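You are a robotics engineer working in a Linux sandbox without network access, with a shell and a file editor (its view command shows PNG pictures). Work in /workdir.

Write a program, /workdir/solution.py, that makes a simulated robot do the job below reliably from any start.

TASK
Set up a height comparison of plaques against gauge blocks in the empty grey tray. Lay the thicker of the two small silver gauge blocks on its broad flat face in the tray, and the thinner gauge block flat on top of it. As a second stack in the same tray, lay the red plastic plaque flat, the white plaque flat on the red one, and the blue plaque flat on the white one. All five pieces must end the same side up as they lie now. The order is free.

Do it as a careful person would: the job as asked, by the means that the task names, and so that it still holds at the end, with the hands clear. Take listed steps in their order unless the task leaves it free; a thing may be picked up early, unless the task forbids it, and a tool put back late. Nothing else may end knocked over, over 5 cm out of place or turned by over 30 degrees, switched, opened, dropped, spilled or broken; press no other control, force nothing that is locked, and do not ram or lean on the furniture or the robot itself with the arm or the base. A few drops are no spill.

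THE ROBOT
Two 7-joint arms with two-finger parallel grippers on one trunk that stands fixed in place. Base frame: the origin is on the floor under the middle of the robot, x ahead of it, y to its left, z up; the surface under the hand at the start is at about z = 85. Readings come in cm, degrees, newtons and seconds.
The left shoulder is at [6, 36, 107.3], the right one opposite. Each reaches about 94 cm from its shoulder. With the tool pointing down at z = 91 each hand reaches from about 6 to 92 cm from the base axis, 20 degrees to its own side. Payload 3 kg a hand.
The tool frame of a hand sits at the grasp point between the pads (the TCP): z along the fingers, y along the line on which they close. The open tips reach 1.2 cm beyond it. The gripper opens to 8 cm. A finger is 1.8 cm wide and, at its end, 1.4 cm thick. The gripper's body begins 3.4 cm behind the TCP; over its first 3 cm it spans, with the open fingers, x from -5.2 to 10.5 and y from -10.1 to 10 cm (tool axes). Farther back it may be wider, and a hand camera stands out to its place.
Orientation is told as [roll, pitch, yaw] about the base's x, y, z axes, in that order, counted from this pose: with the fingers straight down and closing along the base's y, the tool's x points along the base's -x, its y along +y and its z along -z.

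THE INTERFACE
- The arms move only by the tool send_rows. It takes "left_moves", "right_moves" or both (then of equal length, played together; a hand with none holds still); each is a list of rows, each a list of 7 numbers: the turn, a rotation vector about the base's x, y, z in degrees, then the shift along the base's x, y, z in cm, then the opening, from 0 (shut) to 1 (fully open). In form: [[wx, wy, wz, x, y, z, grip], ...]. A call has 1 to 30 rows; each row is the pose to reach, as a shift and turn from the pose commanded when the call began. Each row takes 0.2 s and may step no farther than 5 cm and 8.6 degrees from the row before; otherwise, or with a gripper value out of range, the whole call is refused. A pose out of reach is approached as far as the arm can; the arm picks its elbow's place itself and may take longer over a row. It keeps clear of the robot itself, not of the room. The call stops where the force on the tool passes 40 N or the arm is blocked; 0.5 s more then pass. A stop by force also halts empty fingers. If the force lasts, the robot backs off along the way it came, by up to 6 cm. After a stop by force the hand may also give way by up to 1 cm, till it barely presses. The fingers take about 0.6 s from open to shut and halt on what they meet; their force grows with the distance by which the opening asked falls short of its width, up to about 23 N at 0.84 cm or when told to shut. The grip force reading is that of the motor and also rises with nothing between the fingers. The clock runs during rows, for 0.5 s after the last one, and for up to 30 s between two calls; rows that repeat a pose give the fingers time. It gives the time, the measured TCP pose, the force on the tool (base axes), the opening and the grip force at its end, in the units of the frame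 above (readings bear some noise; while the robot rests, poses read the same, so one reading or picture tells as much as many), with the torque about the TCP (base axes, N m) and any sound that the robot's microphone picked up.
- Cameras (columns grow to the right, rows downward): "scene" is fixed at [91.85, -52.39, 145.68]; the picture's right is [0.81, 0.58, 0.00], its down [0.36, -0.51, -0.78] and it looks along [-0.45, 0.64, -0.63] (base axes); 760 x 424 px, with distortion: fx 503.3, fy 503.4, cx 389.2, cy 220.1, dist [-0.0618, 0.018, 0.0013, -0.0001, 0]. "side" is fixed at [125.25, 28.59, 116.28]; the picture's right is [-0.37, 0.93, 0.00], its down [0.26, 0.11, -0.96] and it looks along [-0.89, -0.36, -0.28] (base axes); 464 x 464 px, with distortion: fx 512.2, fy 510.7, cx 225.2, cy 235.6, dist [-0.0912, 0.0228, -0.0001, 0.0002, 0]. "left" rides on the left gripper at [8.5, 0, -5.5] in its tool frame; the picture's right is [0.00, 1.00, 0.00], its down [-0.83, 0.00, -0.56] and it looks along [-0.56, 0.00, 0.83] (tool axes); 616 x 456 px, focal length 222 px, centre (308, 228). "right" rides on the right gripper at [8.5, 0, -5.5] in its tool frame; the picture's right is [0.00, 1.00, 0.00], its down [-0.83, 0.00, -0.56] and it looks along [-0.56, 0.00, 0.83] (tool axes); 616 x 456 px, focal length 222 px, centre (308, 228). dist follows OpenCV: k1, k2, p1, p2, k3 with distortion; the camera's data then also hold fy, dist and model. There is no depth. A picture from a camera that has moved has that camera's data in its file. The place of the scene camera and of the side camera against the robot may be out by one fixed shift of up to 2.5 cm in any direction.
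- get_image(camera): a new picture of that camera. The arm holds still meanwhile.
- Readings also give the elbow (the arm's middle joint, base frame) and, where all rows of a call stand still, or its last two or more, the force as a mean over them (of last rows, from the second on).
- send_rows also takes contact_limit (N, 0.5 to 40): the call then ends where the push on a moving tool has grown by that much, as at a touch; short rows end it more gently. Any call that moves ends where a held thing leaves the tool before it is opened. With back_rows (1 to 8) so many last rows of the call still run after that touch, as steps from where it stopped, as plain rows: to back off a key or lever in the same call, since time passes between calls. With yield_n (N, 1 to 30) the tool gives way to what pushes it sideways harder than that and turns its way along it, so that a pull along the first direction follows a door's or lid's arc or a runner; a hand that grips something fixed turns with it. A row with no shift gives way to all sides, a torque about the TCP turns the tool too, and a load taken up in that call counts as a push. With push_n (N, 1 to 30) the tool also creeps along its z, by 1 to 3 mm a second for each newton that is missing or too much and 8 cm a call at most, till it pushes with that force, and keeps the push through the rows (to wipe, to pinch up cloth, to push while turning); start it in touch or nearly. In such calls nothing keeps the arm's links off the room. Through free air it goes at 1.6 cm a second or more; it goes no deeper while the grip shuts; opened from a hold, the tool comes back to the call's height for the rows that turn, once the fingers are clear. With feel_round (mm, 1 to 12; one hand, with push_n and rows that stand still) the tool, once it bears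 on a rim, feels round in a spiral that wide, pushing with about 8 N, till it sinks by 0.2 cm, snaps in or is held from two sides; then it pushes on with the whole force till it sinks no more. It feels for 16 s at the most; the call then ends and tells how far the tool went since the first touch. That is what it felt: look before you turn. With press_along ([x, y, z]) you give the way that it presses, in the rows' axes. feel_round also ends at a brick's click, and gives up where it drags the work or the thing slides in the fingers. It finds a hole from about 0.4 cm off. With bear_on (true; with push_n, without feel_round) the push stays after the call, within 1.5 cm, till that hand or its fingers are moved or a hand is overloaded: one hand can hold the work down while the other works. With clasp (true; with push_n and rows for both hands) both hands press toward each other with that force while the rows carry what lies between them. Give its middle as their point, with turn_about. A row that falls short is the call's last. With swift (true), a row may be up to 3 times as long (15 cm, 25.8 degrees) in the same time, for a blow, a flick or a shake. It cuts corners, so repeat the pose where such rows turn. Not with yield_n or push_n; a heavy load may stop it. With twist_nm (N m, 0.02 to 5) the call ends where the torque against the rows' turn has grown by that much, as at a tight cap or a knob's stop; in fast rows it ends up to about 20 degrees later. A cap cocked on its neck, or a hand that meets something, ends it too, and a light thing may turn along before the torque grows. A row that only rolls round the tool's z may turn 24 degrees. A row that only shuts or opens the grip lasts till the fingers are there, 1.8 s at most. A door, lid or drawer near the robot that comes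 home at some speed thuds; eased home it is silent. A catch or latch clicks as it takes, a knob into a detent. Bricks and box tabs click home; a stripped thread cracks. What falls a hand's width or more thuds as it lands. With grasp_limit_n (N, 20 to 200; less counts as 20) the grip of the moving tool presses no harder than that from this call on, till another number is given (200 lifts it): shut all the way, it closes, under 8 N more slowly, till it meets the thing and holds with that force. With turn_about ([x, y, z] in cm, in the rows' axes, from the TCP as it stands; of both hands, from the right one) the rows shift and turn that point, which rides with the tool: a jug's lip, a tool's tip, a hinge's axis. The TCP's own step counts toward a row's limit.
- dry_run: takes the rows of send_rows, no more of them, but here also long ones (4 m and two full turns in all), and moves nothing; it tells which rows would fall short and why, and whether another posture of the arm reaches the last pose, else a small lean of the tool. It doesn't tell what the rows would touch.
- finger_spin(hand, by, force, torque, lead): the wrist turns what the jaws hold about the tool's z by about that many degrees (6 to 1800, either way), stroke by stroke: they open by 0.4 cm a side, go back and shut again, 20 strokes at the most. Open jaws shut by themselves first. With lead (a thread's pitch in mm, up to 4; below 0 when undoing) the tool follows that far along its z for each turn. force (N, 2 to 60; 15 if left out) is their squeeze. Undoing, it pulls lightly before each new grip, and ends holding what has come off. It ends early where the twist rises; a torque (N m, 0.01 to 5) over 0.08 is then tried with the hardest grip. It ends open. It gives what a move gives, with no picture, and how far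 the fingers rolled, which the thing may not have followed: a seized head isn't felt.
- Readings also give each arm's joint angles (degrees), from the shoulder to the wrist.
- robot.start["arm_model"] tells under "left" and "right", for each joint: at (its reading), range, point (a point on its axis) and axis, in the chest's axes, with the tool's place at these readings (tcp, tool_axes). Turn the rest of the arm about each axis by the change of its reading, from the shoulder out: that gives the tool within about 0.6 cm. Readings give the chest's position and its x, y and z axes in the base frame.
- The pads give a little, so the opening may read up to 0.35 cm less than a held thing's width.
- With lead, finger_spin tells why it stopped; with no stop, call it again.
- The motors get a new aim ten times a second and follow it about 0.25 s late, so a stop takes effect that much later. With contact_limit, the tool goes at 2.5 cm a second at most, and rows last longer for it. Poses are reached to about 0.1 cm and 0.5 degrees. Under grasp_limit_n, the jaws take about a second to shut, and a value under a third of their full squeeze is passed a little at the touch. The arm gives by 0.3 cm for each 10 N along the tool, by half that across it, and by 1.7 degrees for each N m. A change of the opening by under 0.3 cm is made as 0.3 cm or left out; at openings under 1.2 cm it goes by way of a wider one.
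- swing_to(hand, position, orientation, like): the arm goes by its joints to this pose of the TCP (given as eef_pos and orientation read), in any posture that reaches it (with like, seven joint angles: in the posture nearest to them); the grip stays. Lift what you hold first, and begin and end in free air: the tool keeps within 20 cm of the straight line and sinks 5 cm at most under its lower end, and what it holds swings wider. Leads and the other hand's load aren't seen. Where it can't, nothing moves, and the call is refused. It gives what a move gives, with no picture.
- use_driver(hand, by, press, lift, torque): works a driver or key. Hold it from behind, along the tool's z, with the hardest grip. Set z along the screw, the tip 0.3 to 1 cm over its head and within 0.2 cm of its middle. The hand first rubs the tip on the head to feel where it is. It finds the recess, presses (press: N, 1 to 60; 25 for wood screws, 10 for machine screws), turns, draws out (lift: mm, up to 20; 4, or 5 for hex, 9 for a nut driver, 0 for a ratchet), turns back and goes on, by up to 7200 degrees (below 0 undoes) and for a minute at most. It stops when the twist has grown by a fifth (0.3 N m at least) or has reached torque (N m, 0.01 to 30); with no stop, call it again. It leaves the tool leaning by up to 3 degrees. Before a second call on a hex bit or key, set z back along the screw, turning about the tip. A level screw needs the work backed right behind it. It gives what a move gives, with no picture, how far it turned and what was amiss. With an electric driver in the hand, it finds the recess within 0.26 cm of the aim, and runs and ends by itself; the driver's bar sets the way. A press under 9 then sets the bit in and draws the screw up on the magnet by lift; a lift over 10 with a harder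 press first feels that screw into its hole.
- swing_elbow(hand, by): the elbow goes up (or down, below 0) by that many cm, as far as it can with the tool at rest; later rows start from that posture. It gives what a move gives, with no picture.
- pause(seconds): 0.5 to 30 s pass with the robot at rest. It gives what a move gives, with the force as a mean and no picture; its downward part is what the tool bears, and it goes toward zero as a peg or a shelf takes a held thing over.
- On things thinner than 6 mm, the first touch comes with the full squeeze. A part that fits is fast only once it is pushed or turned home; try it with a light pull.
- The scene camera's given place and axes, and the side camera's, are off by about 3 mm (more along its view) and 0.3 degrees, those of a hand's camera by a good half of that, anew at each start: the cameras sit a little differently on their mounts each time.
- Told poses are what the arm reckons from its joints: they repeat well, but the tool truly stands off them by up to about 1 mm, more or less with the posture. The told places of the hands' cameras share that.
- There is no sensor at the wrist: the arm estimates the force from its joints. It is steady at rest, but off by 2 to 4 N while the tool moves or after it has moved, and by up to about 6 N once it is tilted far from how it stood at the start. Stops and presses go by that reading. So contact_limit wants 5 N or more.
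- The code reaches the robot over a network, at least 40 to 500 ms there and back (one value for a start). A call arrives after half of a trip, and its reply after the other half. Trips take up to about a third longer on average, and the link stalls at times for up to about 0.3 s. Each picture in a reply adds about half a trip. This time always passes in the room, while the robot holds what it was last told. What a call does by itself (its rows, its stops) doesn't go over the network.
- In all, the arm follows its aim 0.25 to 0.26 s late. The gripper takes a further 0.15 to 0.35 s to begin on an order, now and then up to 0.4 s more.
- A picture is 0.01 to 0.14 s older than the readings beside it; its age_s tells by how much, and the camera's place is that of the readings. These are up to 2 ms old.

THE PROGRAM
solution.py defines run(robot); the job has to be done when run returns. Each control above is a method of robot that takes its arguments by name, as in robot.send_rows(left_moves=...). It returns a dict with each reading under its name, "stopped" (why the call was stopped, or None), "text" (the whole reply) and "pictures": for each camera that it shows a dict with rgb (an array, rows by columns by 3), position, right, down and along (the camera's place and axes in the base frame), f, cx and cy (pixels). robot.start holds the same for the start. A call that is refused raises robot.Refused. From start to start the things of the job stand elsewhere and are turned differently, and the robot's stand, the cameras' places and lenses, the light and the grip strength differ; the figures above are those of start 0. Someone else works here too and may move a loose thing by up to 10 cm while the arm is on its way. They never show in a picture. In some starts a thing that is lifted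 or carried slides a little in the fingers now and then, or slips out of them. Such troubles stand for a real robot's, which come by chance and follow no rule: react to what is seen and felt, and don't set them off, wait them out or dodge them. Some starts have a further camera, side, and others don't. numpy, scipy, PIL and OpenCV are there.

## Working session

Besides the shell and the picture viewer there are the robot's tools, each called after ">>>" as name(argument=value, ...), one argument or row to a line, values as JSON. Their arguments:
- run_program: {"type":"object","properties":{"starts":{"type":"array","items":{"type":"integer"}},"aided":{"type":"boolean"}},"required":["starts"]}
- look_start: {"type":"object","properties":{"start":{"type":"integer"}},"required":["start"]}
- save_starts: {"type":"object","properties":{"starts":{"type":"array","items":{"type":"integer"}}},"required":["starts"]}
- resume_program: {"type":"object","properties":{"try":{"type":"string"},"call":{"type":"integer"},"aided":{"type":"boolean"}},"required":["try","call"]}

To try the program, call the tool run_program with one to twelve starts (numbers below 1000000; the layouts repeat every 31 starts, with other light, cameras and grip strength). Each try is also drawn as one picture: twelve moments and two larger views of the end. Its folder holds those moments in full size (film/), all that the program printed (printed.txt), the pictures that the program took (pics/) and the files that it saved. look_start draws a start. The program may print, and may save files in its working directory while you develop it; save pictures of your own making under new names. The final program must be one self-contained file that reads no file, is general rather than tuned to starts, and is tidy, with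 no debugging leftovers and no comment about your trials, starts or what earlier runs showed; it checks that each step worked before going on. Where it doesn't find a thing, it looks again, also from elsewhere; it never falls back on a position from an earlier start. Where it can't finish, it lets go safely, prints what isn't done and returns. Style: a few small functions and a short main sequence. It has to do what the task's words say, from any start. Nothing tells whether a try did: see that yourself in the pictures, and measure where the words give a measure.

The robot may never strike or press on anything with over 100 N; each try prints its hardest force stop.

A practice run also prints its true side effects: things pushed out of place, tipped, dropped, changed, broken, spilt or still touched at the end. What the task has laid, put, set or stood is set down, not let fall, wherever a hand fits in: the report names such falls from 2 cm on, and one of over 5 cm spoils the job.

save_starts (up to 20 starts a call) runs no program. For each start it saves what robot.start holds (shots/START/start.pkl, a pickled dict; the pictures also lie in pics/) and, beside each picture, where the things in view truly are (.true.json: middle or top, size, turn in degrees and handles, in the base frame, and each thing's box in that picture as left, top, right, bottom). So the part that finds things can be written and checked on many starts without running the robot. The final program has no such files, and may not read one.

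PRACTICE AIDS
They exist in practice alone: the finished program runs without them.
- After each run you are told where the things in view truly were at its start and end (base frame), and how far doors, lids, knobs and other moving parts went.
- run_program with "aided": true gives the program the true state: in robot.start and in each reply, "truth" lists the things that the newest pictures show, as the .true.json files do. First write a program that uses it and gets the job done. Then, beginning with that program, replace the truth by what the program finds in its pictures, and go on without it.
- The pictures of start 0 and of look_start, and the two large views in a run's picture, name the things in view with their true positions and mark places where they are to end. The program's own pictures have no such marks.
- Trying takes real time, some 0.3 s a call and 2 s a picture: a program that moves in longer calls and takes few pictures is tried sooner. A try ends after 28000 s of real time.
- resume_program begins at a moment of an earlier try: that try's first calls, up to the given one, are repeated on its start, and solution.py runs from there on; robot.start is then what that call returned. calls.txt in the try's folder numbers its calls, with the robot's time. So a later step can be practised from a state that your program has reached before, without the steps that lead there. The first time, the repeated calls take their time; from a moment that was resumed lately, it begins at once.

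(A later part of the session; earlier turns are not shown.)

```bash
cd /workdir; ls; ls dev; ls runs | tail -20; cat dev/prog.py
```

```text
dev
lay.py
lay.txt
mont.py
pics
runs
shots
solution.py
start0
aided_main.py
aided_main2.py
bench.py
brief.sh
cov.py
delta.json
delta8.pkl
drop_main.py
droptest.py
ends.py
logs.py
mot.py
prog.py
prog_v1.py
prog_v2.py
prog_v3.py
prog_v4.py
rec.py
rec2.py
see.py
show2.py
t1.py
t10.py
t11.py
t12.py
t13.py
t14.py
t15.py
t2.py
t3.py
t4.py
t5.py
t6.py
t7.py
t8.py
t9.py
vA.py
vB.py
vC.py
vD.py
vis.py
wrap.py
014_start43
014_start48
014_start54
014_start56
015_start13
015_start14
015_start18
015_start23
015_start25
015_start26
015_start29
015_start7
016_start0
016_start1
016_start13
016_start18
016_start23
016_start27
016_start4
016_start8
"""Stack the plaques and the gauge blocks in the grey tray, using the hand cameras and touch.

Lengths are in cm and angles in degrees, in the base frame unless said otherwise.
"""
from dataclasses import dataclass, replace
from itertools import product

import cv2
import numpy as np
from scipy.spatial import KDTree
from scipy.spatial.transform import Rotation

BENCH = 85.0
FLOOR = BENCH + 0.4                 # the tray's floor
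PLAQUE = (7.0, 4.5, 0.5)
SIZES = {"tray": (22.0, 16.0, 2.2), "red": PLAQUE, "white": PLAQUE, "blue": PLAQUE,
         "thick": (3.5, 2.0, 1.0), "thin": (3.5, 2.0, 0.5)}
BASES = {"red": "tray", "white": "red", "blue": "white", "thick": "tray", "thin": "thick"}
UPPERS = {base: name for name, base in BASES.items() if base != "tray"}

TIP = 1.27                          # from the TCP to the fingertips
CARRY = BENCH + 4.5 + TIP           # clears the trays and the switches
LOW = BENCH + 2.9 + TIP             # just clears the tray's rim
HIGH = BENCH + 18                   # for looking and for moving about with an empty hand
MAX_STRETCH = 71.4                  # from shoulder to wrist
MAX_MOVES = 30
AREA = np.array([[33.0, -45.0], [98.0, 42.0]])
MIDDLE = np.array([56.0, 2.0])      # within easy reach of both arms
# Where a hand stops to look: x, distance to its own side, z, yaw.
TOUR = np.array([[71, 19, HIGH, -45], [68, 4, HIGH, 45], [55, 22, HIGH, 10], [46, 11, HIGH, 0]])
TOURS = (TOUR, TOUR + [-7, 10, 3, -15], TOUR + [-6, -7, -3, 15])
CORNERS = np.array([[1, -1], [1, 1], [-1, 1], [-1, -1]])
RANDOM = np.random.default_rng(0)


# Geometry

def heading(yaw):
    return np.array([np.cos(np.radians(yaw)), np.sin(np.radians(yaw))])


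def axes(yaw):
    return np.array([heading(yaw), heading(yaw + 90)])


def wrap(angle, period=180):
    return (angle + period / 2) % period - period / 2


def apart(first, second):
    return np.linalg.norm(first.xy - second.xy)


def lifted(xy, z):
    return np.concatenate([xy, np.broadcast_to(z, xy.shape[:-1])[..., None]], -1)


def grid(low, high, step):
    return np.moveaxis(np.mgrid[low[0]:high[0]:step, low[1]:high[1]:step], 0, -1)


def along_sides(corners, shares):
    """Points at these shares of each side of a quadrilateral."""
    return corners[..., None, :] + shares[:, None] * (np.roll(corners, -1, -2) - corners)[..., None, :]


@dataclass
class Box:
    """A cuboid by its size, the middle of its top face, the direction of its length and its tilt."""
    size: tuple
    xy: np.ndarray
    top: float
    yaw: float
    pitch: float = 0.0
    roll: float = 0.0

    def pose(self):
        return np.array([*self.xy, self.top, self.yaw, self.pitch, self.roll])

    def rotation(self):
        return Rotation.from_euler("ZYX", self.pose()[3:], degrees=True)

    def tilt(self):
        return np.hypot(self.pitch, self.roll)

    def flat(self):
        return self.tilt() < 11

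    def border(self):
        return self.xy + along_sides(CORNERS * self.size[:2] / 2, np.arange(0, 1, 0.25)) @ axes(self.yaw)

    def distance(self, places):
        """How far these places lie from the footprint; negative inside it."""
        out = abs((places[..., :2] - self.xy) @ axes(self.yaw).T) - np.array(self.size[:2]) / 2
        return np.linalg.norm(np.maximum(out, 0), axis=-1) + np.minimum(out.max(-1), 0)


# Seeing

class View:
    """A picture from a hand camera, with a mask of the parts that the hand does not hide."""

    def __init__(self, picture, hand_parts):
        self.rgb = picture["rgb"].astype(np.float32)
        self.eye = np.array(picture["position"], float)
        self.axes = np.array([picture["right"], picture["down"], picture["along"]], float)
        self.f, self.centre = picture["f"], np.array([picture["cx"], picture["cy"]]) - 0.5
        self.edge_width = 0.13 * self.f / (self.eye[2] - BENCH)
        self.shade = cv2.GaussianBlur(np.log(self.rgb + 30), (0, 0), 0.65 * self.edge_width)
        self.clear = np.pad(np.ones(np.array(self.rgb.shape[:2]) - 8, np.float32), 4)
        for part in hand_parts:
            cv2.fillConvexPoly(self.clear, cv2.convexHull(self.pixels(part)).astype(np.int32), 0)

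    def pixels(self, points):
        seen = (points - self.eye) @ self.axes.T
        return (seen[..., :2] / np.maximum(seen[..., 2:], 0.2) * self.f + self.centre).astype(np.float32)

    def shows(self, points):
        return (np.linalg.norm(points - self.eye, axis=-1) < 45) & (sample(self.clear, self.pixels(points)) > 0.99)

    def colours(self, points):
        return np.where(self.shows(points)[..., None], sample(self.rgb, self.pixels(points)), np.nan)


def sample(image, pixels):
    rows = pixels.reshape(len(pixels), -1, 2).astype(np.float32)
    return cv2.remap(image, rows, None, cv2.INTER_LINEAR).reshape(pixels.shape[:-1] + image.shape[2:])


def edge_field(views, top, cell):
    """The edges on the plane z = top, averaged over the views: complex numbers at twice their normal's angle."""
    fine = int(np.ceil(cell / 0.2))
    points = lifted(grid(*AREA, cell / fine) - (cell - cell / fine) / 2, top)
    total, count = 0, 0.1
    for view in views:
        shade, clear = (cv2.resize(image, None, fx=1 / fine, fy=1 / fine, interpolation=cv2.INTER_AREA)
                        for image in (sample(view.shade, view.pixels(points)), np.float32(view.shows(points))))
        clear = cv2.erode(clear, None) > 0.99
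        slope = (((cv2.Sobel(shade, -1, 0, 1) + 1j * cv2.Sobel(shade, -1, 1, 0)) / 4) ** 2).sum(2)
        total, count = total + clear * slope / (abs(slope) + 0.15 ** 2), count + clear
    return total / count


def outlines(views, size, top):
    """Scores and rough boxes where an outline of this size shows at this height."""
    cell = size[1] / 12
    field = edge_field(views, top, cell)
    rows, columns = field.shape
    local = along_sides(CORNERS * size[:2] / 2 / cell, np.linspace(0.12, 0.88, 7))
    best, best_yaw = np.zeros(field.shape, np.float32), np.zeros(field.shape)
    for yaw in range(0, 180, 5):
        lengthwise = np.pad((field * np.exp(-2j * np.radians(yaw))).real.astype(np.float32), 16)
        sides = [sign * sum(lengthwise[i:i + rows, j:j + columns] for i, j in side) / len(side)
                 for sign, side in zip((1, -1, 1, -1), np.round(16 + local @ axes(yaw)).astype(int))]
        score = (sum(sides) + 2 * np.minimum.reduce(sides)) / 6
        best_yaw[score > best] = yaw
        best = np.maximum(best, score)
    peaks = np.argwhere((best == cv2.dilate(best, np.ones((9, 9)))) & (best > 0.17))
    return [(best[i, j], Box(size, AREA[0] + cell * np.array([i, j]), top, best_yaw[i, j])) for i, j in peaks]


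def edges(view, box, poses):
    """Pixels along the box's edges and a short step across each, as [pose, top or bottom, side, place]."""
    local = np.stack([lifted(CORNERS * box.size[:2] / 2, z) for z in (0, -box.size[2])])
    turns = Rotation.from_euler("ZYX", poses[:, 3:], degrees=True).as_matrix()
    corners = view.pixels(local @ turns.transpose(0, 2, 1)[:, None] + poses[:, None, None, :3])
    pixels = along_sides(corners, np.linspace(0.08, 0.92, 12, dtype=np.float32))
    normals = (pixels[..., -1:, ::-1] - pixels[..., :1, ::-1]) * np.float32([1, -1])
    return pixels, view.edge_width * normals / (np.linalg.norm(normals, axis=-1, keepdims=True) + 1e-6)


def in_sight(view, box):
    """Which thirds of the box's top and bottom edges show in this view."""
    pixels, _ = edges(view, box, box.pose()[None])
    shown = (sample(view.clear, pixels) > 0.99).reshape(2, 4, 3, 4).all(-1)
    eye = box.rotation().inv().apply(view.eye - box.pose()[:3])
    shown[1] &= (np.r_[eye[:2], -eye[:2]] > np.tile(box.size[:2], 2) / 2 + 0.2 * eye[2])[:, None]
    return shown & (np.linalg.norm(eye) < 45)


def contrast(view, pixels, steps):
    """The change of shade over these steps, for each third of an edge."""
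    change = sample(view.shade, pixels + steps) - sample(view.shade, pixels - steps)
    return np.linalg.norm(change.reshape(-1, 2, 4, 3, 4, 3).mean(4), axis=-1)


def fit(views, box, rise=0.0, tilt=0.0):
    """The box shifted and turned onto the edges in the views; it may also rise and tilt by about so much."""
    spread = np.array([0.35, 0.35, rise, 25 / box.size[0] + tilt / 3, tilt, tilt])
    poses = box.pose() + spread * RANDOM.normal(size=(300, 6))
    seen = [(view, shown) for view in views if (shown := in_sight(view, box)).any()]
    for width in np.geomspace(2.0, 1.0, 10):
        score = np.zeros(len(poses))
        for view, shown in seen:
            pixels, steps = edges(view, box, poses)
            score += (np.log1p(contrast(view, pixels, width * steps) / 0.1) * shown).sum((1, 2, 3))
        best = poses[np.argsort(-score)[:25]]
        pose = best.mean(0)
        poses = pose + RANDOM.normal(size=(200, 25)) @ (best - pose) / 4
    return Box(box.size, pose[:2], *pose[2:])


def support(views, box):
    """How well sharp edges run along all sides of the box, from 0 to 1."""
    found, count = np.zeros(4), np.zeros(4)
    for view in views:
        (pixels, steps), shown = edges(view, box, box.pose()[None]), in_sight(view, box)
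        across, along = contrast(view, pixels, steps), contrast(view, pixels, steps[..., ::-1] * [1, -1])
        beside = np.minimum(*(contrast(view, pixels + way * steps, steps) for way in (-2.5, 2.5)))
        sharp = across ** 2 / (across ** 2 + 4 * along ** 2 + 4 * beside ** 2 + 0.05 ** 2)
        found += (sharp[0] * shown).max(0).sum(1)
        count += shown.any(0).sum(1)
    sides = found / (count + 1)
    return (sides.mean() + sides.min()) / 2


def looks_like(name, views, box):
    """Whether the box's top face is plain, lighter than the bench and of this thing's colour."""
    local = grid((-0.3, -0.3), (0.31, 0.31), 0.15).reshape(-1, 2) * box.size[:2]
    points = box.rotation().apply(lifted(local, 0)) + box.pose()[:3]
    colours = np.array([view.colours(points) for view in views])
    sightings = np.isfinite(colours[..., 0]).sum(0)
    if sightings.min() < 1 or sightings.mean() < 2:
        return False
    face = np.nanmedian(colours, 0)
    red, _, blue = np.median(face, 0)
    hue = "red" if red > 1.5 * blue else "blue" if blue > 1.5 * red else None
    return hue == (name if name in ("red", "blue") else None) and np.percentile(face.max(1), 25) > 70


def stack(name):
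    """The piece and those that belong under it."""
    return [] if name == "tray" else [name, *stack(BASES[name])]


def level(name):
    """The height of the piece's top face in the finished stack."""
    return FLOOR + sum(SIZES[member][2] for member in stack(name))


class Scene:
    """Where the things are believed to be, and what else stands on the bench."""

    def __init__(self):
        self.things, self.missing, self.clutter = {}, set(SIZES), None

    def update(self, views):
        """Find everything anew, from the top of each stack down; a covered piece keeps its place."""
        blocks_known, self.missing = {"thick", "thin"} <= set(self.things), set()
        rough = outlines(views, SIZES["tray"], BENCH + SIZES["tray"][2])
        for size, top in product((PLAQUE, SIZES["thin"]), BENCH + np.arange(0.5, 3.0, 0.7)):
            rough += outlines(views, size, top)
        for name in ("tray", *reversed(BASES)):
            if not self.covered(name):
                if box := self.find(name, views, rough):
                    self.things[name] = box
                else:
                    self.missing.add(name)
        if not self.missing & {"tray", "thick", "thin"} and self.blocks_mixed_up(margin=0.25 * blocks_known):
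            self.swap_blocks()
        self.clutter = self.find_clutter(views)

    def find_clutter(self, views):
        """The places, away from the known things, that are lighter than the bench from every side."""
        places = lifted(grid(*AREA, 0.5), BENCH + 1)
        darkest = np.fmin.reduce([view.colours(places).mean(-1) for view in views])
        unexplained = np.all([box.distance(places) > 1.0 for box in self.things.values()], 0)
        return KDTree(places[(darkest > 2.5 * np.nanmedian(darkest)) & unexplained][:, :2])

    def find(self, name, views, rough):
        """The box that best fits this thing's outline, colour and last known place, or None."""
        size, seeds = SIZES[name], []
        rough = sorted(((score - self.doubt(name, box), box) for score, box in rough if box.size[0] == size[0]),
                       key=lambda pair: -pair[0])
        for _, box in rough[:80]:
            if len(seeds) < 5 and all(apart(box, seed) > 1 for seed in seeds) and looks_like(name, views, box):
                seeds.append(box)
        seeds += [self.things[name]] if name in self.things else []
        score, box = self.best_fit(name, views, seeds)
        return self.best_fit(name, views, [box])[1] if score > 0.33 else None

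    def best_fit(self, name, views, seeds):
        """Fit these rough boxes, lying flat and tilted; returns the best one's score and box."""
        size = SIZES["thin" if name == "thick" else name]   # one model for both blocks, so that their heights compare
        boxes = [fit(views, Box(size, seed.xy, seed.top, seed.yaw), 0 if name == "tray" else 0.5) for seed in seeds]
        boxes += [fit(views, replace(seed, size=size), 0.5, 12) for seed in seeds if name != "tray"]
        scored = [(support(views, box) - self.doubt(name, box), replace(box, size=SIZES[name]))
                  for box in boxes if looks_like(name, views, box)]
        return max(scored, key=lambda pair: pair[0], default=(0, None))

    def doubt(self, name, box):
        """What speaks against this box being the named thing: tilt, distance, lying too low, or the other block."""
        doubt = 0.004 * box.tilt() + (0.015 * min(apart(box, self.things[name]), 15) if name in self.things else 0)
        if name != "tray" and self.inset(box) > 0:
            doubt += 0.3 * max(0, FLOOR + SIZES[name][2] - 0.3 - box.top)
        other = self.things.get({"thick": "thin", "thin": "thick"}.get(name))
        if other and apart(box, other) < 1.2:
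            stacked = name == "thin" and self.inset(other) > 0
            doubt += 2 * max(0, other.top + 0.25 - box.top) if stacked else 1
        return doubt

    def covered(self, name):
        piece, upper = self.things.get(name), self.things.get(UPPERS.get(name))
< truncated lines 376-435 >
...     return max(strays, key=lambda name: self.things[name].top, default=undone[0] if undone else None)


# Moving

@dataclass
class Pose:
    """A TCP pose: fingers down and turned by yaw, their tips leaning forward by lean."""
    xy: np.ndarray
    z: float
    yaw: float = 0.0
    lean: float = 0.0

    def position(self):
        return np.array([*self.xy, self.z])

    def rotation(self):
        return Rotation.from_euler("yz", [-self.lean, self.yaw], degrees=True)


class Arm:
    def __init__(self, robot, side):
        self.robot, self.side, self.readings, self.opening = robot, side, robot.start, 8.0
        self.outward = 1 if side == "left" else -1
        self.shoulder = np.add(robot.start["chest position"], robot.start["arm_model"][side]["point"][0])

    def read(self, name):
        return np.array(self.readings[f"{self.side}_{name}"])

    def rotation(self):
        return Rotation.from_euler("xyz", self.read("orientation"), degrees=True)

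    def pose(self):
        position, (_, pitch, yaw) = self.read("eef_pos"), self.read("orientation")
        return Pose(position[:2], position[2], yaw, -pitch)

    def holding(self):
        return self.opening == 0 and self.read("gripper_width") > 1

    def bearing(self, pose):
        return np.degrees(np.arctan2(pose.xy[1] - self.shoulder[1], pose.xy[0] - self.shoulder[0]))

    def effort(self, pose):
        """A cost that grows toward the end of the arm's reach and is infinite beyond it or the wrist's range."""
        lean = np.radians(pose.lean)
        down = np.array([*np.sin(lean) * heading(pose.yaw), -np.cos(lean)])
        flange = pose.position() - 20.7 * down - self.shoulder
        along = flange @ down
        stretch = np.hypot(np.sqrt(flange @ flange - along ** 2) - 8.8, along)
        if stretch > MAX_STRETCH or abs(wrap(pose.yaw - self.bearing(pose), 360)) > 108:
            return np.inf
        return max(0, stretch - 68) ** 2 / 4

    def raised(self, pose):
        """The pose lifted clear of the bench and drawn in a little, to stay within reach."""
        return replace(pose, xy=pose.xy - 3 * heading(self.bearing(pose)), z=max(pose.z, HIGH))

    def send(self, poses, **options):
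        """Play these poses as rows; True if nothing stopped them."""
        back, here = self.rotation().inv(), self.read("eef_pos")
        rows = [np.r_[(pose.rotation() * back).as_rotvec(degrees=True), pose.position() - here, self.opening / 8]
                for pose in poses]
        self.readings = self.robot.send_rows(**{f"{self.side}_moves": np.array(rows).tolist()}, **options)
        return not self.readings["stopped"]

    def move(self, goal, step=4.5, **options):
        """Go straight to the goal, turning the wrist the way that it can; True on arrival."""
        bearing = self.bearing(goal)
        ends = np.array([[*pose.position(), bearing + wrap(pose.yaw - bearing, 360), pose.lean]
                         for pose in (self.pose(), goal)])
        way = ends[1] - ends[0]
        count = int(max(np.linalg.norm(way[:3]) / step, np.linalg.norm(way[3:]) / 7.5)) + 1
        poses = [Pose(row[:2], *row[2:]) for row in np.linspace(*ends, count + 1)[1:]]
        return (all(self.send(poses[first:first + 30], **options) for first in range(0, count, 30))
                and apart(self.pose(), goal) < 0.5)

    def approach(self, goal):
        """Come down over the goal from above, stopping at any touch; True on arrival."""
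        above = replace(goal, z=CARRY)
        self.move(self.raised(above))
        return self.move(above, 0.5, contact_limit=10)

    def lower(self, goal, beyond=1.2):
        """Sink on the goal and beyond it till something touches; returns how far above the goal that was."""
        for _ in range(4):      # the force reading is rough: a touch above the goal has to repeat
            start = self.pose().z
            slow = min(start, goal.z + 0.6)
            heights = np.r_[np.arange(start, slow, -0.5), np.linspace(slow, goal.z - beyond, 13)]
            self.send([replace(goal, z=z) for z in heights[1:30]], contact_limit=6)
            if not ("force" in str(self.readings["stopped"]) and goal.z + 0.2 < self.pose().z < start - 0.15):
                break
        return self.pose().z - goal.z

    def carry(self, goal, via=()):
        """Lift, move over the goal and lower; returns how far above it the touch was, or inf short of it."""
        height = LOW if via else CARRY
        via = [replace(pose, yaw=self.bearing(pose) + wrap(pose.yaw - self.bearing(pose))) for pose in via]
        arrived = (self.move(replace(self.pose(), z=height), 1.5)
                   and all(self.move(replace(pose, z=height), 2.5) for pose in (*via, goal)))
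        return self.lower(goal) if arrived else np.inf

    def shut(self):
        """Close the fingers; returns the width at which they halt."""
        self.opening = 0
        self.readings = self.robot.send_rows(**{f"{self.side}_moves": [[0] * 7]})
        return self.read("gripper_width")

    def let_go(self, resting=True):
        """Open the fingers a little and rise; a piece that does not rest yet is set down first."""
        if self.holding() and not resting:
            self.lower(replace(self.pose(), z=BENCH + TIP))
        if self.holding():
            self.opening = min(8, self.read("gripper_width") + 1.1)
            self.send([replace(self.pose(), z=self.pose().z + 0.12)] * 4)
        if self.pose().z < CARRY - 0.5:
            self.move(replace(self.pose(), z=CARRY), 1.5)

    def park(self):
        """Rise, open the hand and draw it back, out of the other arm's way and with the elbow up."""
        home, self.opening = Pose(np.array([36, 35 * self.outward]), BENCH + 27), 8.0
        if self.pose().z < HIGH - 1:
            self.move(self.raised(self.pose()))
        if apart(self.pose(), home) > 1:
            self.move(home)
            self.readings = self.robot.swing_elbow(hand=self.side, by=20)

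    def look(self):
        picture = self.robot.get_image(camera=self.side)["pictures"][self.side]
        profile = np.array([[-0.3, -1.6], [1.8, -1.6], [3.1, 2.4], [3.1, 4.0], [-0.3, 4.0]])
        finger = np.array([[x, self.read("gripper_width") / 2 + y, z] for x in (-1.3, 1.3) for y, z in profile])
        body = np.array(list(product((-3, 3), (-11, 11), (3.6, 7))))
        parts = finger, finger * [1, -1, 1], body
        return View(picture, [self.rotation().apply(part) + self.read("eef_pos") for part in parts])


# Planning

@dataclass
class Grip:
    """How a piece is held: the hand's turn against it, how far its middle lies ahead, and the hand's lean."""
    turn: float
    ahead: float
    lean: float

    def span(self, piece):
        return piece.size[0] if self.turn % 180 else piece.size[1]

    def pose(self, piece):
        """The hand's pose with its fingertips level with the piece's underside."""
        yaw, lean = piece.yaw + self.turn, np.radians(self.lean)
        return Pose(piece.xy - (self.ahead + TIP * np.sin(lean)) * heading(yaw),
                    piece.top - piece.size[2] + TIP * np.cos(lean) + 0.9 * np.sin(lean), yaw, self.lean)

    def fingers(self, piece):
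        """Points on the two fingertips as they stand against the piece."""
        local = [[x - self.ahead, side * (self.span(piece) / 2 + y)]
                 for x, y, side in product((-0.9, 0.9), (0.7, 1.4), (-1, 1))]
        return piece.xy + local @ axes(piece.yaw + self.turn)


def grips(piece):
    """The ways to hold a piece, each with a cost: best across its middle, upright and closing on the level."""
    for turn, share, lean in product((0, 90, 180, 270), (0, 0.15, -0.15, 0.28, -0.28), (0, 7, 14)):
        length, slope = (piece.size[1], piece.pitch) if turn % 180 else (piece.size[0], piece.roll)
        cost = 1.5 * (turn % 180 > 0) + 10 * share ** 2 + 0.4 * lean + 0.01 * slope ** 2
        yield cost, Grip(turn, share * length, lean)


def final_places(scene, name):
    """Where this piece may end: on its base, or anywhere in the tray that leaves room for the fingers."""
    size, base = SIZES[name], scene.things.get(BASES[name])
    if BASES[name] != "tray":
        return [Box(size, base.xy, level(name), base.yaw)] if scene.in_place(BASES[name]) else []
    half, margins = np.array(base.size[:2]) / 2, np.array(size[:2]) / 2 + [3.0, 3.3]
    places = [Box(size, base.xy + shares * play @ axes(base.yaw), level(name), base.yaw + turn)
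              for shares in product((-1, -0.5, 0, 0.5, 1), (-1, 0, 1))
              for turn, play in ((0, half - margins), (90, half - margins[::-1]))]
    return [place for place in places if scene.gap(place.border(), [name]) > 2]


def free_place(scene, name):
    """A clear spot on the bench where a piece can be laid flat and either hand can take it up again."""
    def merit(xy):
        return min(scene.gap(xy, [name]), scene.things["tray"].distance(xy), 8) - 0.05 * np.linalg.norm(xy - MIDDLE)

    spot = max(grid(MIDDLE - 12, MIDDLE + 13, 2).reshape(-1, 2), key=merit)
    return Box(SIZES[name], spot, BENCH + SIZES[name][2], 0)


def crossing(scene, name, place):
    """Where a block passes the tray's near wall, low and lengthwise, so that a fall there would not turn it over."""
    tray, piece = scene.things["tray"], scene.things[name]
    yaw = wrap(tray.yaw, 90)
    here, there = np.array([piece.xy, place.xy]) @ heading(yaw) - (tray.border() @ heading(yaw)).min()
    if piece.size == PLAQUE or here > 0 or scene.inset(place) < 0:
        return []
    return [replace(place, xy=place.xy + (beyond - there) * heading(yaw), yaw=yaw) for beyond in (-2.5, 2.5)]


def plan(arms, scene, name, failures):
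    """The best arm, grip and place for this piece's next move, or None; failures make it try other ways."""
    def crowding(grip, box, ignore):
        return 8 * max(0, 1.2 - scene.room(grip.fingers(box), ignore)) ** 2

    piece, spot = scene.settled(name), free_place(scene, name)
    goals = [(9 + 20 * (apart(piece, spot) < 4), replace(spot, yaw=yaw)) for yaw in (0, 90, 180, 270)]
    if scene.lies_level(name):
        for place in final_places(scene, name):
            lane = np.linspace([place, *crossing(scene, name, place)][-1].xy, place.xy)
            cost = 0.1 * np.linalg.norm(place.xy - MIDDLE) + 3 * (scene.gap(lane, stack(name)) < 1.1)
            goals += [(cost, replace(place, yaw=place.yaw + flip)) for flip in (0, 180)]
    least, best = np.inf, None
    for arm, (cost, grip) in product(arms, grips(piece)):
        cost += arm.effort(grip.pose(piece)) + crowding(grip, piece, [name]) + RANDOM.uniform(0, 2 * failures)
        for extra, goal in goals if cost < least else []:
            total = cost + extra + arm.effort(replace(grip.pose(goal), z=CARRY)) + crowding(grip, goal, stack(name))
            if total < least:
                least, best = total, (arm, grip, goal)
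    return best


# Handling

def survey(arms, scene):
    """Look the bench over with each hand in turn, and again from elsewhere while something is missing."""
    views = []
    for arm in arms:
        arm.park()
    for tour in TOURS:
        for arm in arms:
            for x, outward, z, yaw in tour:
                arm.move(Pose(np.array([x, outward * arm.outward]), z, yaw * arm.outward))
                views.append(arm.look())
            arm.park()
        scene.update(views)
        if not scene.missing:
            return


def pick(scene, name, arm, grip, failures):
    """Close the fingers on the piece if a near look still shows it there; True if they hold it."""
    piece = scene.settled(name)
    arm.opening = min(8, grip.span(piece) + np.clip(scene.room(grip.fingers(piece), [name]), 0.7, 1.6))
    if not arm.approach(grip.pose(piece)):
        return False
    views = [arm.look()]
    seen = fit(views, piece)
    if apart(seen, piece) > 1.0 or support(views, seen) < 0.33 - 0.08 * failures:
        return False
    beyond = 0.4 if not scene.lies_level(name) else 1.2 if scene.bed(name) <= FLOOR else -0.1
    if arm.lower(grip.pose(replace(piece, xy=(piece.xy + seen.xy) / 2)), beyond) > piece.size[2] - 0.2:
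        return False
    return abs(arm.shut() - grip.span(piece)) < 0.5


def lay(scene, name, arm, grip, goal):
    """Lay the held piece at the goal, or put it back if it touches at the wrong height there; True at the goal."""
    height = arm.carry(grip.pose(goal), [grip.pose(box) for box in crossing(scene, name, goal)])
    fits = -0.35 < height < 0.7 if scene.lies_level(name) else height < 2
    place, resting = goal, fits
    if not fits and arm.shut() > 1:
        place = scene.settled(name)
        resting = arm.carry(grip.pose(place)) < 2
    scene.things[name] = replace(place, xy=place.xy + arm.pose().xy - grip.pose(place).xy)
    arm.let_go(resting)
    if name == "thin" and -0.8 < height <= -0.35:       # the lower block is too thin
        scene.swap_blocks()
    return fits


def slide_clear(scene, name, arm, grip):
    """Press the shut fingers on a piece that they cannot get round, and slide it toward more room."""
    piece = scene.settled(name)
    shifts = [3 * heading(way) for way in range(0, 360, 45)]
    shift = max(shifts, key=lambda by: scene.room(piece.border() + by, stack(name)))
    pose = grip.pose(replace(piece, xy=piece.xy + shift / 6, top=piece.top + piece.size[2]))
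    arm.opening = 0
    if arm.approach(pose) and arm.lower(pose) < 0.7:
        arm.move(replace(arm.pose(), xy=pose.xy + shift), 0.3, push_n=5)
        scene.things[name] = replace(scene.things[name], xy=piece.xy + shift)


def handle(scene, name, arm, grip, goal, failures):
    """Make one attempt at a move, or at making room for it after repeated failures; True if the piece got there."""
    if failures % 3 == 2 and scene.room(grip.fingers(scene.things[name]), [name]) < 0.7:
        slide_clear(scene, name, arm, grip)
        return False
    return pick(scene, name, arm, grip, failures) and lay(scene, name, arm, grip, goal)


def build_stacks(arms, scene):
    """Move one piece after the other and look at the result, till all are in place or nothing more can be done."""
    failures = 0
    survey(arms, scene)
    for _ in range(MAX_MOVES):
        name = scene.next_piece()
        if name is None or scene.missing & {"tray", name} or not (move := plan(arms, scene, name, failures)):
            return
        arm, grip, goal = move
        failures = 0 if handle(scene, name, arm, grip, goal, failures) else failures + 1
        arm.let_go()
        survey(arms, scene)


def run(robot):
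    arms, scene = [Arm(robot, "left"), Arm(robot, "right")], Scene()
    try:
        build_stacks(arms, scene)
    except robot.Refused as refusal:
        print("The robot refused a call:", refusal)
        for arm in arms:
            arm.let_go(resting=False)
            arm.park()
    undone = [name for name in BASES if not scene.in_place(name)]
    print("Not seen in place: " + ", ".join(undone) if undone else "Both stacks are in place.")
```

```bash
cd /workdir; sed -n 285,365p dev/prog.py; cat dev/wrap.py; cat dev/brief.sh; cat dev/ends.py
```

```text
        boxes = [fit(views, Box(size, seed.xy, seed.top, seed.yaw), 0 if name == "tray" else 0.5) for seed in seeds]
        boxes += [fit(views, replace(seed, size=size), 0.5, 12) for seed in seeds if name != "tray"]
        scored = [(support(views, box) - self.doubt(name, box), replace(box, size=SIZES[name]))
                  for box in boxes if looks_like(name, views, box)]
        return max(scored, key=lambda pair: pair[0], default=(0, None))

    def doubt(self, name, box):
        """What speaks against this box being the named thing: tilt, distance, lying too low, or the other block."""
        doubt = 0.004 * box.tilt() + (0.015 * min(apart(box, self.things[name]), 15) if name in self.things else 0)
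        if name != "tray" and self.inset(box) > 0:
            doubt += 0.3 * max(0, FLOOR + SIZES[name][2] - 0.3 - box.top)
        other = self.things.get({"thick": "thin", "thin": "thick"}.get(name))
        if other and apart(box, other) < 1.2:
            stacked = name == "thin" and self.inset(other) > 0
            doubt += 2 * max(0, other.top + 0.25 - box.top) if stacked else 1
        return doubt

    def covered(self, name):
        piece, upper = self.things.get(name), self.things.get(UPPERS.get(name))
        return bool(piece and upper and upper.distance(piece.xy) < 0 and upper.top > piece.top - 0.1)

    def blocks_mixed_up(self, margin):
        """Whether both blocks lie on the bench and the one taken for the thin one is higher by over the margin."""
        thick, thin = self.things["thick"], self.things["thin"]
        on_bench = all(block.flat() and self.inset(block) < -4 for block in (thick, thin))
        return on_bench and thick.top + margin < thin.top < BENCH + 1.5

    def swap_blocks(self):
        thick, thin = self.things["thick"], self.things["thin"]
        self.things.update(thick=replace(thin, size=thick.size), thin=replace(thick, size=thin.size))

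    def bed(self, name):
        """The height of the bench, the tray's floor or the pieces under this piece's middle."""
        piece = self.things[name]
        under = [box for other, box in self.things.items() if other != "tray" and box.top < piece.top]
        return ((FLOOR if self.things["tray"].distance(piece.xy) < 0 else BENCH)
                + sum(box.size[2] for box in under if box.distance(piece.xy) < 0))

    def lies_level(self, name):
        piece = self.things[name]
        return piece.flat() and piece.top - piece.size[2] < self.bed(name) + 0.7

    def settled(self, name):
        """The piece; if it lies level, at the exact height that follows from what it lies on."""
        piece = self.things[name]
        return Box(piece.size, piece.xy, self.bed(name) + piece.size[2], piece.yaw) if self.lies_level(name) else piece

    def inset(self, box):
        """How far inside the tray's outer edge the whole box lies."""
        return -self.things["tray"].distance(box.border()).max() if "tray" in self.things else -np.inf

    def gap(self, places, ignore):
        """The least distance from these places to the clutter and the pieces, but for the ignored ones."""
        others = [box.distance(places).min() for name, box in self.things.items() if name not in ("tray", *ignore)]
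        return min([np.min(self.clutter.query(places)[0]), *others])

    def room(self, places, ignore):
        """The same, and to the tray's wall; negative if they lie on both sides of it."""
        outside = self.things["tray"].distance(places) + 0.2
        return min(self.gap(places, ignore), max(outside.min(), -outside.max()) - 0.5)

    def in_place(self, name):
        """Whether the piece lies flat and square on its finished base, or free of the walls and the other stack."""
        if self.missing & {"tray", name} or not self.lies_level(name):
            return False
        piece, base = self.things[name], self.things.get(BASES[name])
        if BASES[name] != "tray":
            return (self.in_place(BASES[name]) and self.covered(BASES[name])
                    and apart(piece, base) < 0.7 and abs(wrap(piece.yaw - base.yaw)) < 10)
        plaques = [box for box in self.things.values() if box.size == PLAQUE]
        free = piece.size == PLAQUE or all(box.distance(piece.border()).min() > 1 for box in plaques)
        return free and self.inset(piece) > 1.5

    def next_piece(self):
        """The topmost piece that lies askew or wrongly in the tray, or else the first one that is not in place."""
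        undone = [name for name in BASES if not self.in_place(name)]
        strays = [name for name in undone if name not in self.missing and not self.covered(name)
                  and (self.inset(self.things[name]) > -2 or not self.lies_level(name))]
        return max(strays, key=lambda name: self.things[name].top, default=undone[0] if undone else None)




# ---------------- development wrapper ----------------
import pickle
DROPS = 0
WHICH, CHANCE, DEEP = ('thick', 'thin'), 1.0, -2.0
np.set_printoptions(precision=2, suppress=True, linewidth=200)
OUT = open('log.txt', 'w', buffering=1)
LOG, TRUTH, STATE = [], [], dict(time=0, count=0, tag='survey', name=None)
def say(*a): print('%6.1f' % STATE['time'], *a, file=OUT)
class Proxy:
    def __init__(self, robot): self.robot, self.start, self.Refused = robot, robot.start, robot.Refused
    def send_rows(self, **k):
        r = self.robot.send_rows(**k); STATE['time'] = r['time']
        side = 'left' if 'left_moves' in k else 'right'
        if 'out of reach' in r['text'] : say('  REACH', side, r[side + '_eef_pos'], [t for t in r['text'].split('\n') if 'out of reach' in t][0][-110:])
        if r['stopped'] and k.get('contact_limit') != 6: say('  STOP', side, r[side + '_eef_pos'], r[side + '_wrist_force'], r['stopped'][:150])
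        return r
    def swing_elbow(self, **k): return self.robot.swing_elbow(**k)
    def get_image(self, camera):
        r = self.robot.get_image(camera=camera); STATE['pic'] = r['pictures'][camera]; STATE['truth'] = r.get('truth', []); TRUTH.extend(STATE['truth'])
        return r
def true_of(name, box):
    kind = 'tested sample tray' if name == 'tray' else 'gauge block' if name in ('thick', 'thin') else 'test plaque'
    c = [t for t in TRUTH[::-1] if t['name'] == kind and (kind != 'gauge block' or (min(t['size']) > .7) == (name == 'thick'))]
    if not c: return ''
    t = min(c, key=lambda t: np.linalg.norm(np.array(t.get('centre', t.get('top')))[:2] - box.xy) + (abs(t['foot_top_z'][1] - box.top) * .3 if 'foot_top_z' in t else 0))
    return '[e%.2f a%.0f z%.1f t%s]' % (np.linalg.norm(np.array(t.get('centre', t.get('top')))[:2] - box.xy), wrap(t['yaw'] - box.yaw), t.get('foot_top_z', [0, 0])[1], t.get('tilt', ''))
_look, _update, _plan, _pick, _lay, _lower, _shut, _support, _run, _move = Arm.look, Scene.update, plan, pick, lay, Arm.lower, Arm.shut, support, run, Arm.move
def look(self):
    v = _look(self); pic = dict(STATE['pic']); pic['rgb'] = cv2.imencode('.png', pic['rgb'])[1]
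    LOG.append(dict(tag=STATE['tag'], name=STATE['name'], side=self.side, pic=pic, truth=STATE['truth'], count=STATE['count'], things={}, belief={k: dict(b.__dict__) for k, b in STATE['scene'].things.items()} if 'scene' in STATE else {},
                    tcp=self.read('eef_pos'), ori=self.read('orientation'), width=self.read('gripper_width')))
    return v
def update(self, views):
    _update(self, views); STATE['scene'] = self; STATE['count'] += 1
    say('SURVEY', STATE['count'], len(views), 'missing', self.missing or '')
    for n, b in self.things.items():
        say('   ', n, b.pose(), 'covered' if self.covered(n) else 's%.2f' % _support(views, b), 'IN' if n != 'tray' and self.in_place(n) else '', true_of(n, b))
    del TRUTH[:]
def plan(arms, scene, name, failures):
    m = _plan(arms, scene, name, failures)
    say('PLAN', name, failures, m and (m[0].side, m[1], m[2].pose(), 'RELAY' if scene.inset(m[2]) < 0 else ''))
    return m
def pick(scene, name, *a):
    STATE.update(tag='near', name=name); r = _pick(scene, name, *a); STATE.update(tag='survey'); say('  pick', r or 'FAILED'); del TRUTH[:]; return r
def support(views, box):
    s = _support(views, box)
    if len(views) == 1: say('  near s%.2f shift %.2f' % (s, apart(box, STATE['scene'].things[STATE['name']])), true_of(STATE['name'], box))
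    return s
def lay(scene, name, arm, grip, goal):
    STATE.update(goal=goal, laying=True, scene=scene); r = _lay(scene, name, arm, grip, goal); STATE['laying'] = False; say('  lay', r or 'FAILED', scene.things[name].pose()); return r
def lower(self, goal, *a):
    r = _lower(self, goal, *a); say('  lower %.2f' % r, a, self.read('wrist_force'), self.pose().xy - goal.xy, (self.readings['stopped'] or '')[:40]); return r
def shut(self):
    r = _shut(self); say('  shut', r, self.read('wrist_force')); return r
def move(self, goal, step=4.5, **k):
    if STATE.get('laying') and STATE['name'] in WHICH and step == 2.5 and STATE.get('drops', {}).get(STATE['name'], 0) < DROPS:
        here, tray, rng = self.pose(), STATE['scene'].things['tray'], STATE['rng']
        us = np.linspace(0, 1, 60); d = np.array([tray.distance(here.xy + u * (goal.xy - here.xy)) for u in us])
        if d[0] > 0 > d[-1] and rng.random() < CHANCE:
            drops = STATE.setdefault('drops', {}); drops[STATE['name']] = drops.get(STATE['name'], 0) + 1
            u = rng.choice(us[(d < 1.8) & (d > DEEP)])
            _move(self, Pose(here.xy + u * (goal.xy - here.xy), goal.z, here.yaw + u * wrap(goal.yaw - here.yaw, 360), goal.lean), step)
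            self.opening = self.read('gripper_width') + 1.0; self.send([self.pose()] * 4); _shut(self)
            say('  DELIBERATE DROP %.1f' % tray.distance(self.pose().xy)); return False
    return _move(self, goal, step, **k)
_slide = slide_clear
def slide_clear(scene, name, arm, grip):
    a = scene.things[name].xy; _slide(scene, name, arm, grip); say('  SLIDE', a, scene.things[name].xy, arm.read('eef_pos'), arm.read('wrist_force'))
Arm.look, Scene.update, Arm.lower, Arm.shut, Arm.move = look, update, lower, shut, move
def run(robot):
    STATE['rng'] = np.random.default_rng(int(abs(robot.start['left_eef_pos'][0]) * 1000))
    try:
        _run(Proxy(robot))
    finally:
        pickle.dump(LOG, open('log.pkl', 'wb'))
#!/bin/bash
for d in "$@"; do echo "== $d"; python3 - "$d" <<'PY'
import sys,re
out=[]
for l in open(sys.argv[1]+'/log.txt'):
    l=l.rstrip()
    m=re.match(r'\s*([\d.]+)\s+(tray|red|white|blue|thick|thin) \[(.*?)\] (covered|s[\d.]+) (IN)? ?(\[e([\d.]+).*\])?',l)
    if m:
        p=list(map(float,m[3].split())); s=1 if m[4]=='covered' else float(m[4][1:]); e=float(m[7] or 0)
        if s<.45 or e>.5 or abs(p[4])+abs(p[5])>9: out.append('\n      ! %s %s %s %s %s'%(m[2],[round(x,1) for x in p],m[4],m[5] or '',m[6]))
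        continue
    l=re.sub(r'\s+',' ',l)
    if 'SURVEY' in l:
        if not l.endswith('8 missing'): out.append('\n'+l)
    elif 'PLAN' in l:
        m=re.search(r"PLAN (\w+) (\d+) \('(\w+)', Grip\(turn=(\d+), ahead=(.*?), lean=(\d+)\).*'(\w*)'",l)
        out.append('\n%s %s f%s %s t%s a%.1f l%s %s:'%(l.split()[0],m[1],m[2],m[3],m[4],float(m[5]),m[6],m[7]) if m else '\n'+l)
    elif 'lower' in l: out.append(' low '+l.split()[2])
    elif 'shut' in l: out.append(' w'+l.split()[2])
    elif 'near' in l: out.append(' near %s/%s'%(l.split()[2],l.split()[4]))
    elif 'True' in l: pass
    elif 'FAILED' in l: out.append(' '+l.split()[1].upper()+'-FAILED')
    elif 'left the tool' in l: out.append(' SLIP')
    else: out.append(' <'+' '.join(l.split()[1:])[:130]+'>')
print(''.join(out).strip())
PY
done
import sys,pickle,glob,numpy as np
for d in sorted(sum((glob.glob('../runs/'+a+'*') for a in sys.argv[1:]),[])):
    L=pickle.load(open(d+'/log.pkl','rb')); T={}
    for l in L[-8:]:
        for t in l['truth']:
            if t['name'] in('gauge block','test plaque'): T[(t['name'][:5],t['size'][2],round(t['centre'][2],1),round(t['centre'][0]))]=t
    print(d[8:],' '.join('%s%.1f(%.1f,%.1f,%.1f)t%d'%(k[0][0],k[1],*t['centre'],t['tilt']) for k,t in sorted(T.items())))
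```

```bash
cd /workdir/dev; cat prog.py wrap.py > ../solution.py; grep -n "^DROPS" ../solution.py; timeout 500 python3 t11.py | tail -15
```

```text
682:DROPS = 0
16 1.2s  red:r(76,-11) white:l>RELAY white:r blue:r/o1.1 thick:r(75,-19) [rim2.5 over4.1 ef0.0] thin:r [rim2.5 over4.1 ef0.0] OK
17 1.3s  red:r(70,-13) white:r/o1.1 blue:l/o2.0 thick:r(70,-20) [rim2.5 over3.9 ef0.0] thin:r [rim2.5 over3.9 ef0.0] OK
18 0.5s  red:l(66,-5) white:l blue:l thick:l(66,-11) [rim2.5 over3.9 ef0.0] thin:l [rim2.5 over3.9 ef0.0] OK
19 0.8s  red:r(74,-5) white:l/o1.1 blue:l/o1.1 thick:r/len(76,-12) [rim2.5 over4.3 ef0.0] thin:r [rim2.5 over4.3 ef0.0] OK
20 1.2s  red:l/o2.0(81,4) white:l/o1.1/l7 blue:l/o2.0 thick:r/o1.0(81,-8) [rim2.5 over6.4 ef0.0] thin:r/o1.0 [rim2.5 over9.9 ef0.0] OK
21 0.8s  red:r(73,-10) white:l/o1.1/l7 blue:r thick:r/o0.5(76,-16) [rim2.5 over1.2 ef0.0] thin:r/o0.5 [rim2.5 over1.2 ef0.0] OK
22 0.9s  red:r(79,-10) white:l/o1.1>RELAY white:r blue:r/len/o1.3 thick:r(78,-19) [rim2.5 over5.0 ef0.0] thin:r [rim2.5 over5.0 ef0.0] OK
23 0.6s  red:l(70,3) white:l blue:l thick:l(70,-5) [rim2.5 over4.1 ef0.0] thin:l [rim2.5 over4.1 ef0.0] OK
24 0.9s  red:r(73,-15) white:r blue:r thick:r(71,-23) [rim2.5 over4.1 ef0.0] thin:r [rim2.5 over4.1 ef0.0] OK
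25 0.7s  red:l(70,-4) white:l blue:l thick:r/o0.5(73,-10) [rim2.5 over1.2 ef0.0] thin:r/o0.5 [rim2.5 over1.2 ef0.0] OK
26 0.7s  red:l(70,-5) white:l blue:l thick:r(69,-13) [rim2.5 over4.1 ef0.0] thin:r [rim2.5 over4.1 ef0.0] OK
27 1.0s  red:l/o2.0(80,5) white:l/o2.0 blue:l/o2.0 thick:r(79,-7) [rim2.5 over7.7 ef0.0] thin:r [rim2.5 over9.4 ef0.0] OK
28 1.3s  red:r(74,-11) white:l>RELAY white:r blue:r thick:r(73,-19) [rim2.5 over4.1 ef0.0] thin:r [rim2.5 over4.1 ef0.0] OK
29 0.7s  red:l(73,-1) white:l blue:l thick:l(73,7) [rim2.5 over4.1 ef0.0] thin:l [rim2.5 over4.1 ef0.0] OK
30 0.9s  red:r(79,-13) white:r/o2.0/l7 blue:r thick:r(78,-21) [rim2.5 over4.1 ef0.0] thin:r [rim2.5 over4.1 ef0.0] OK
```

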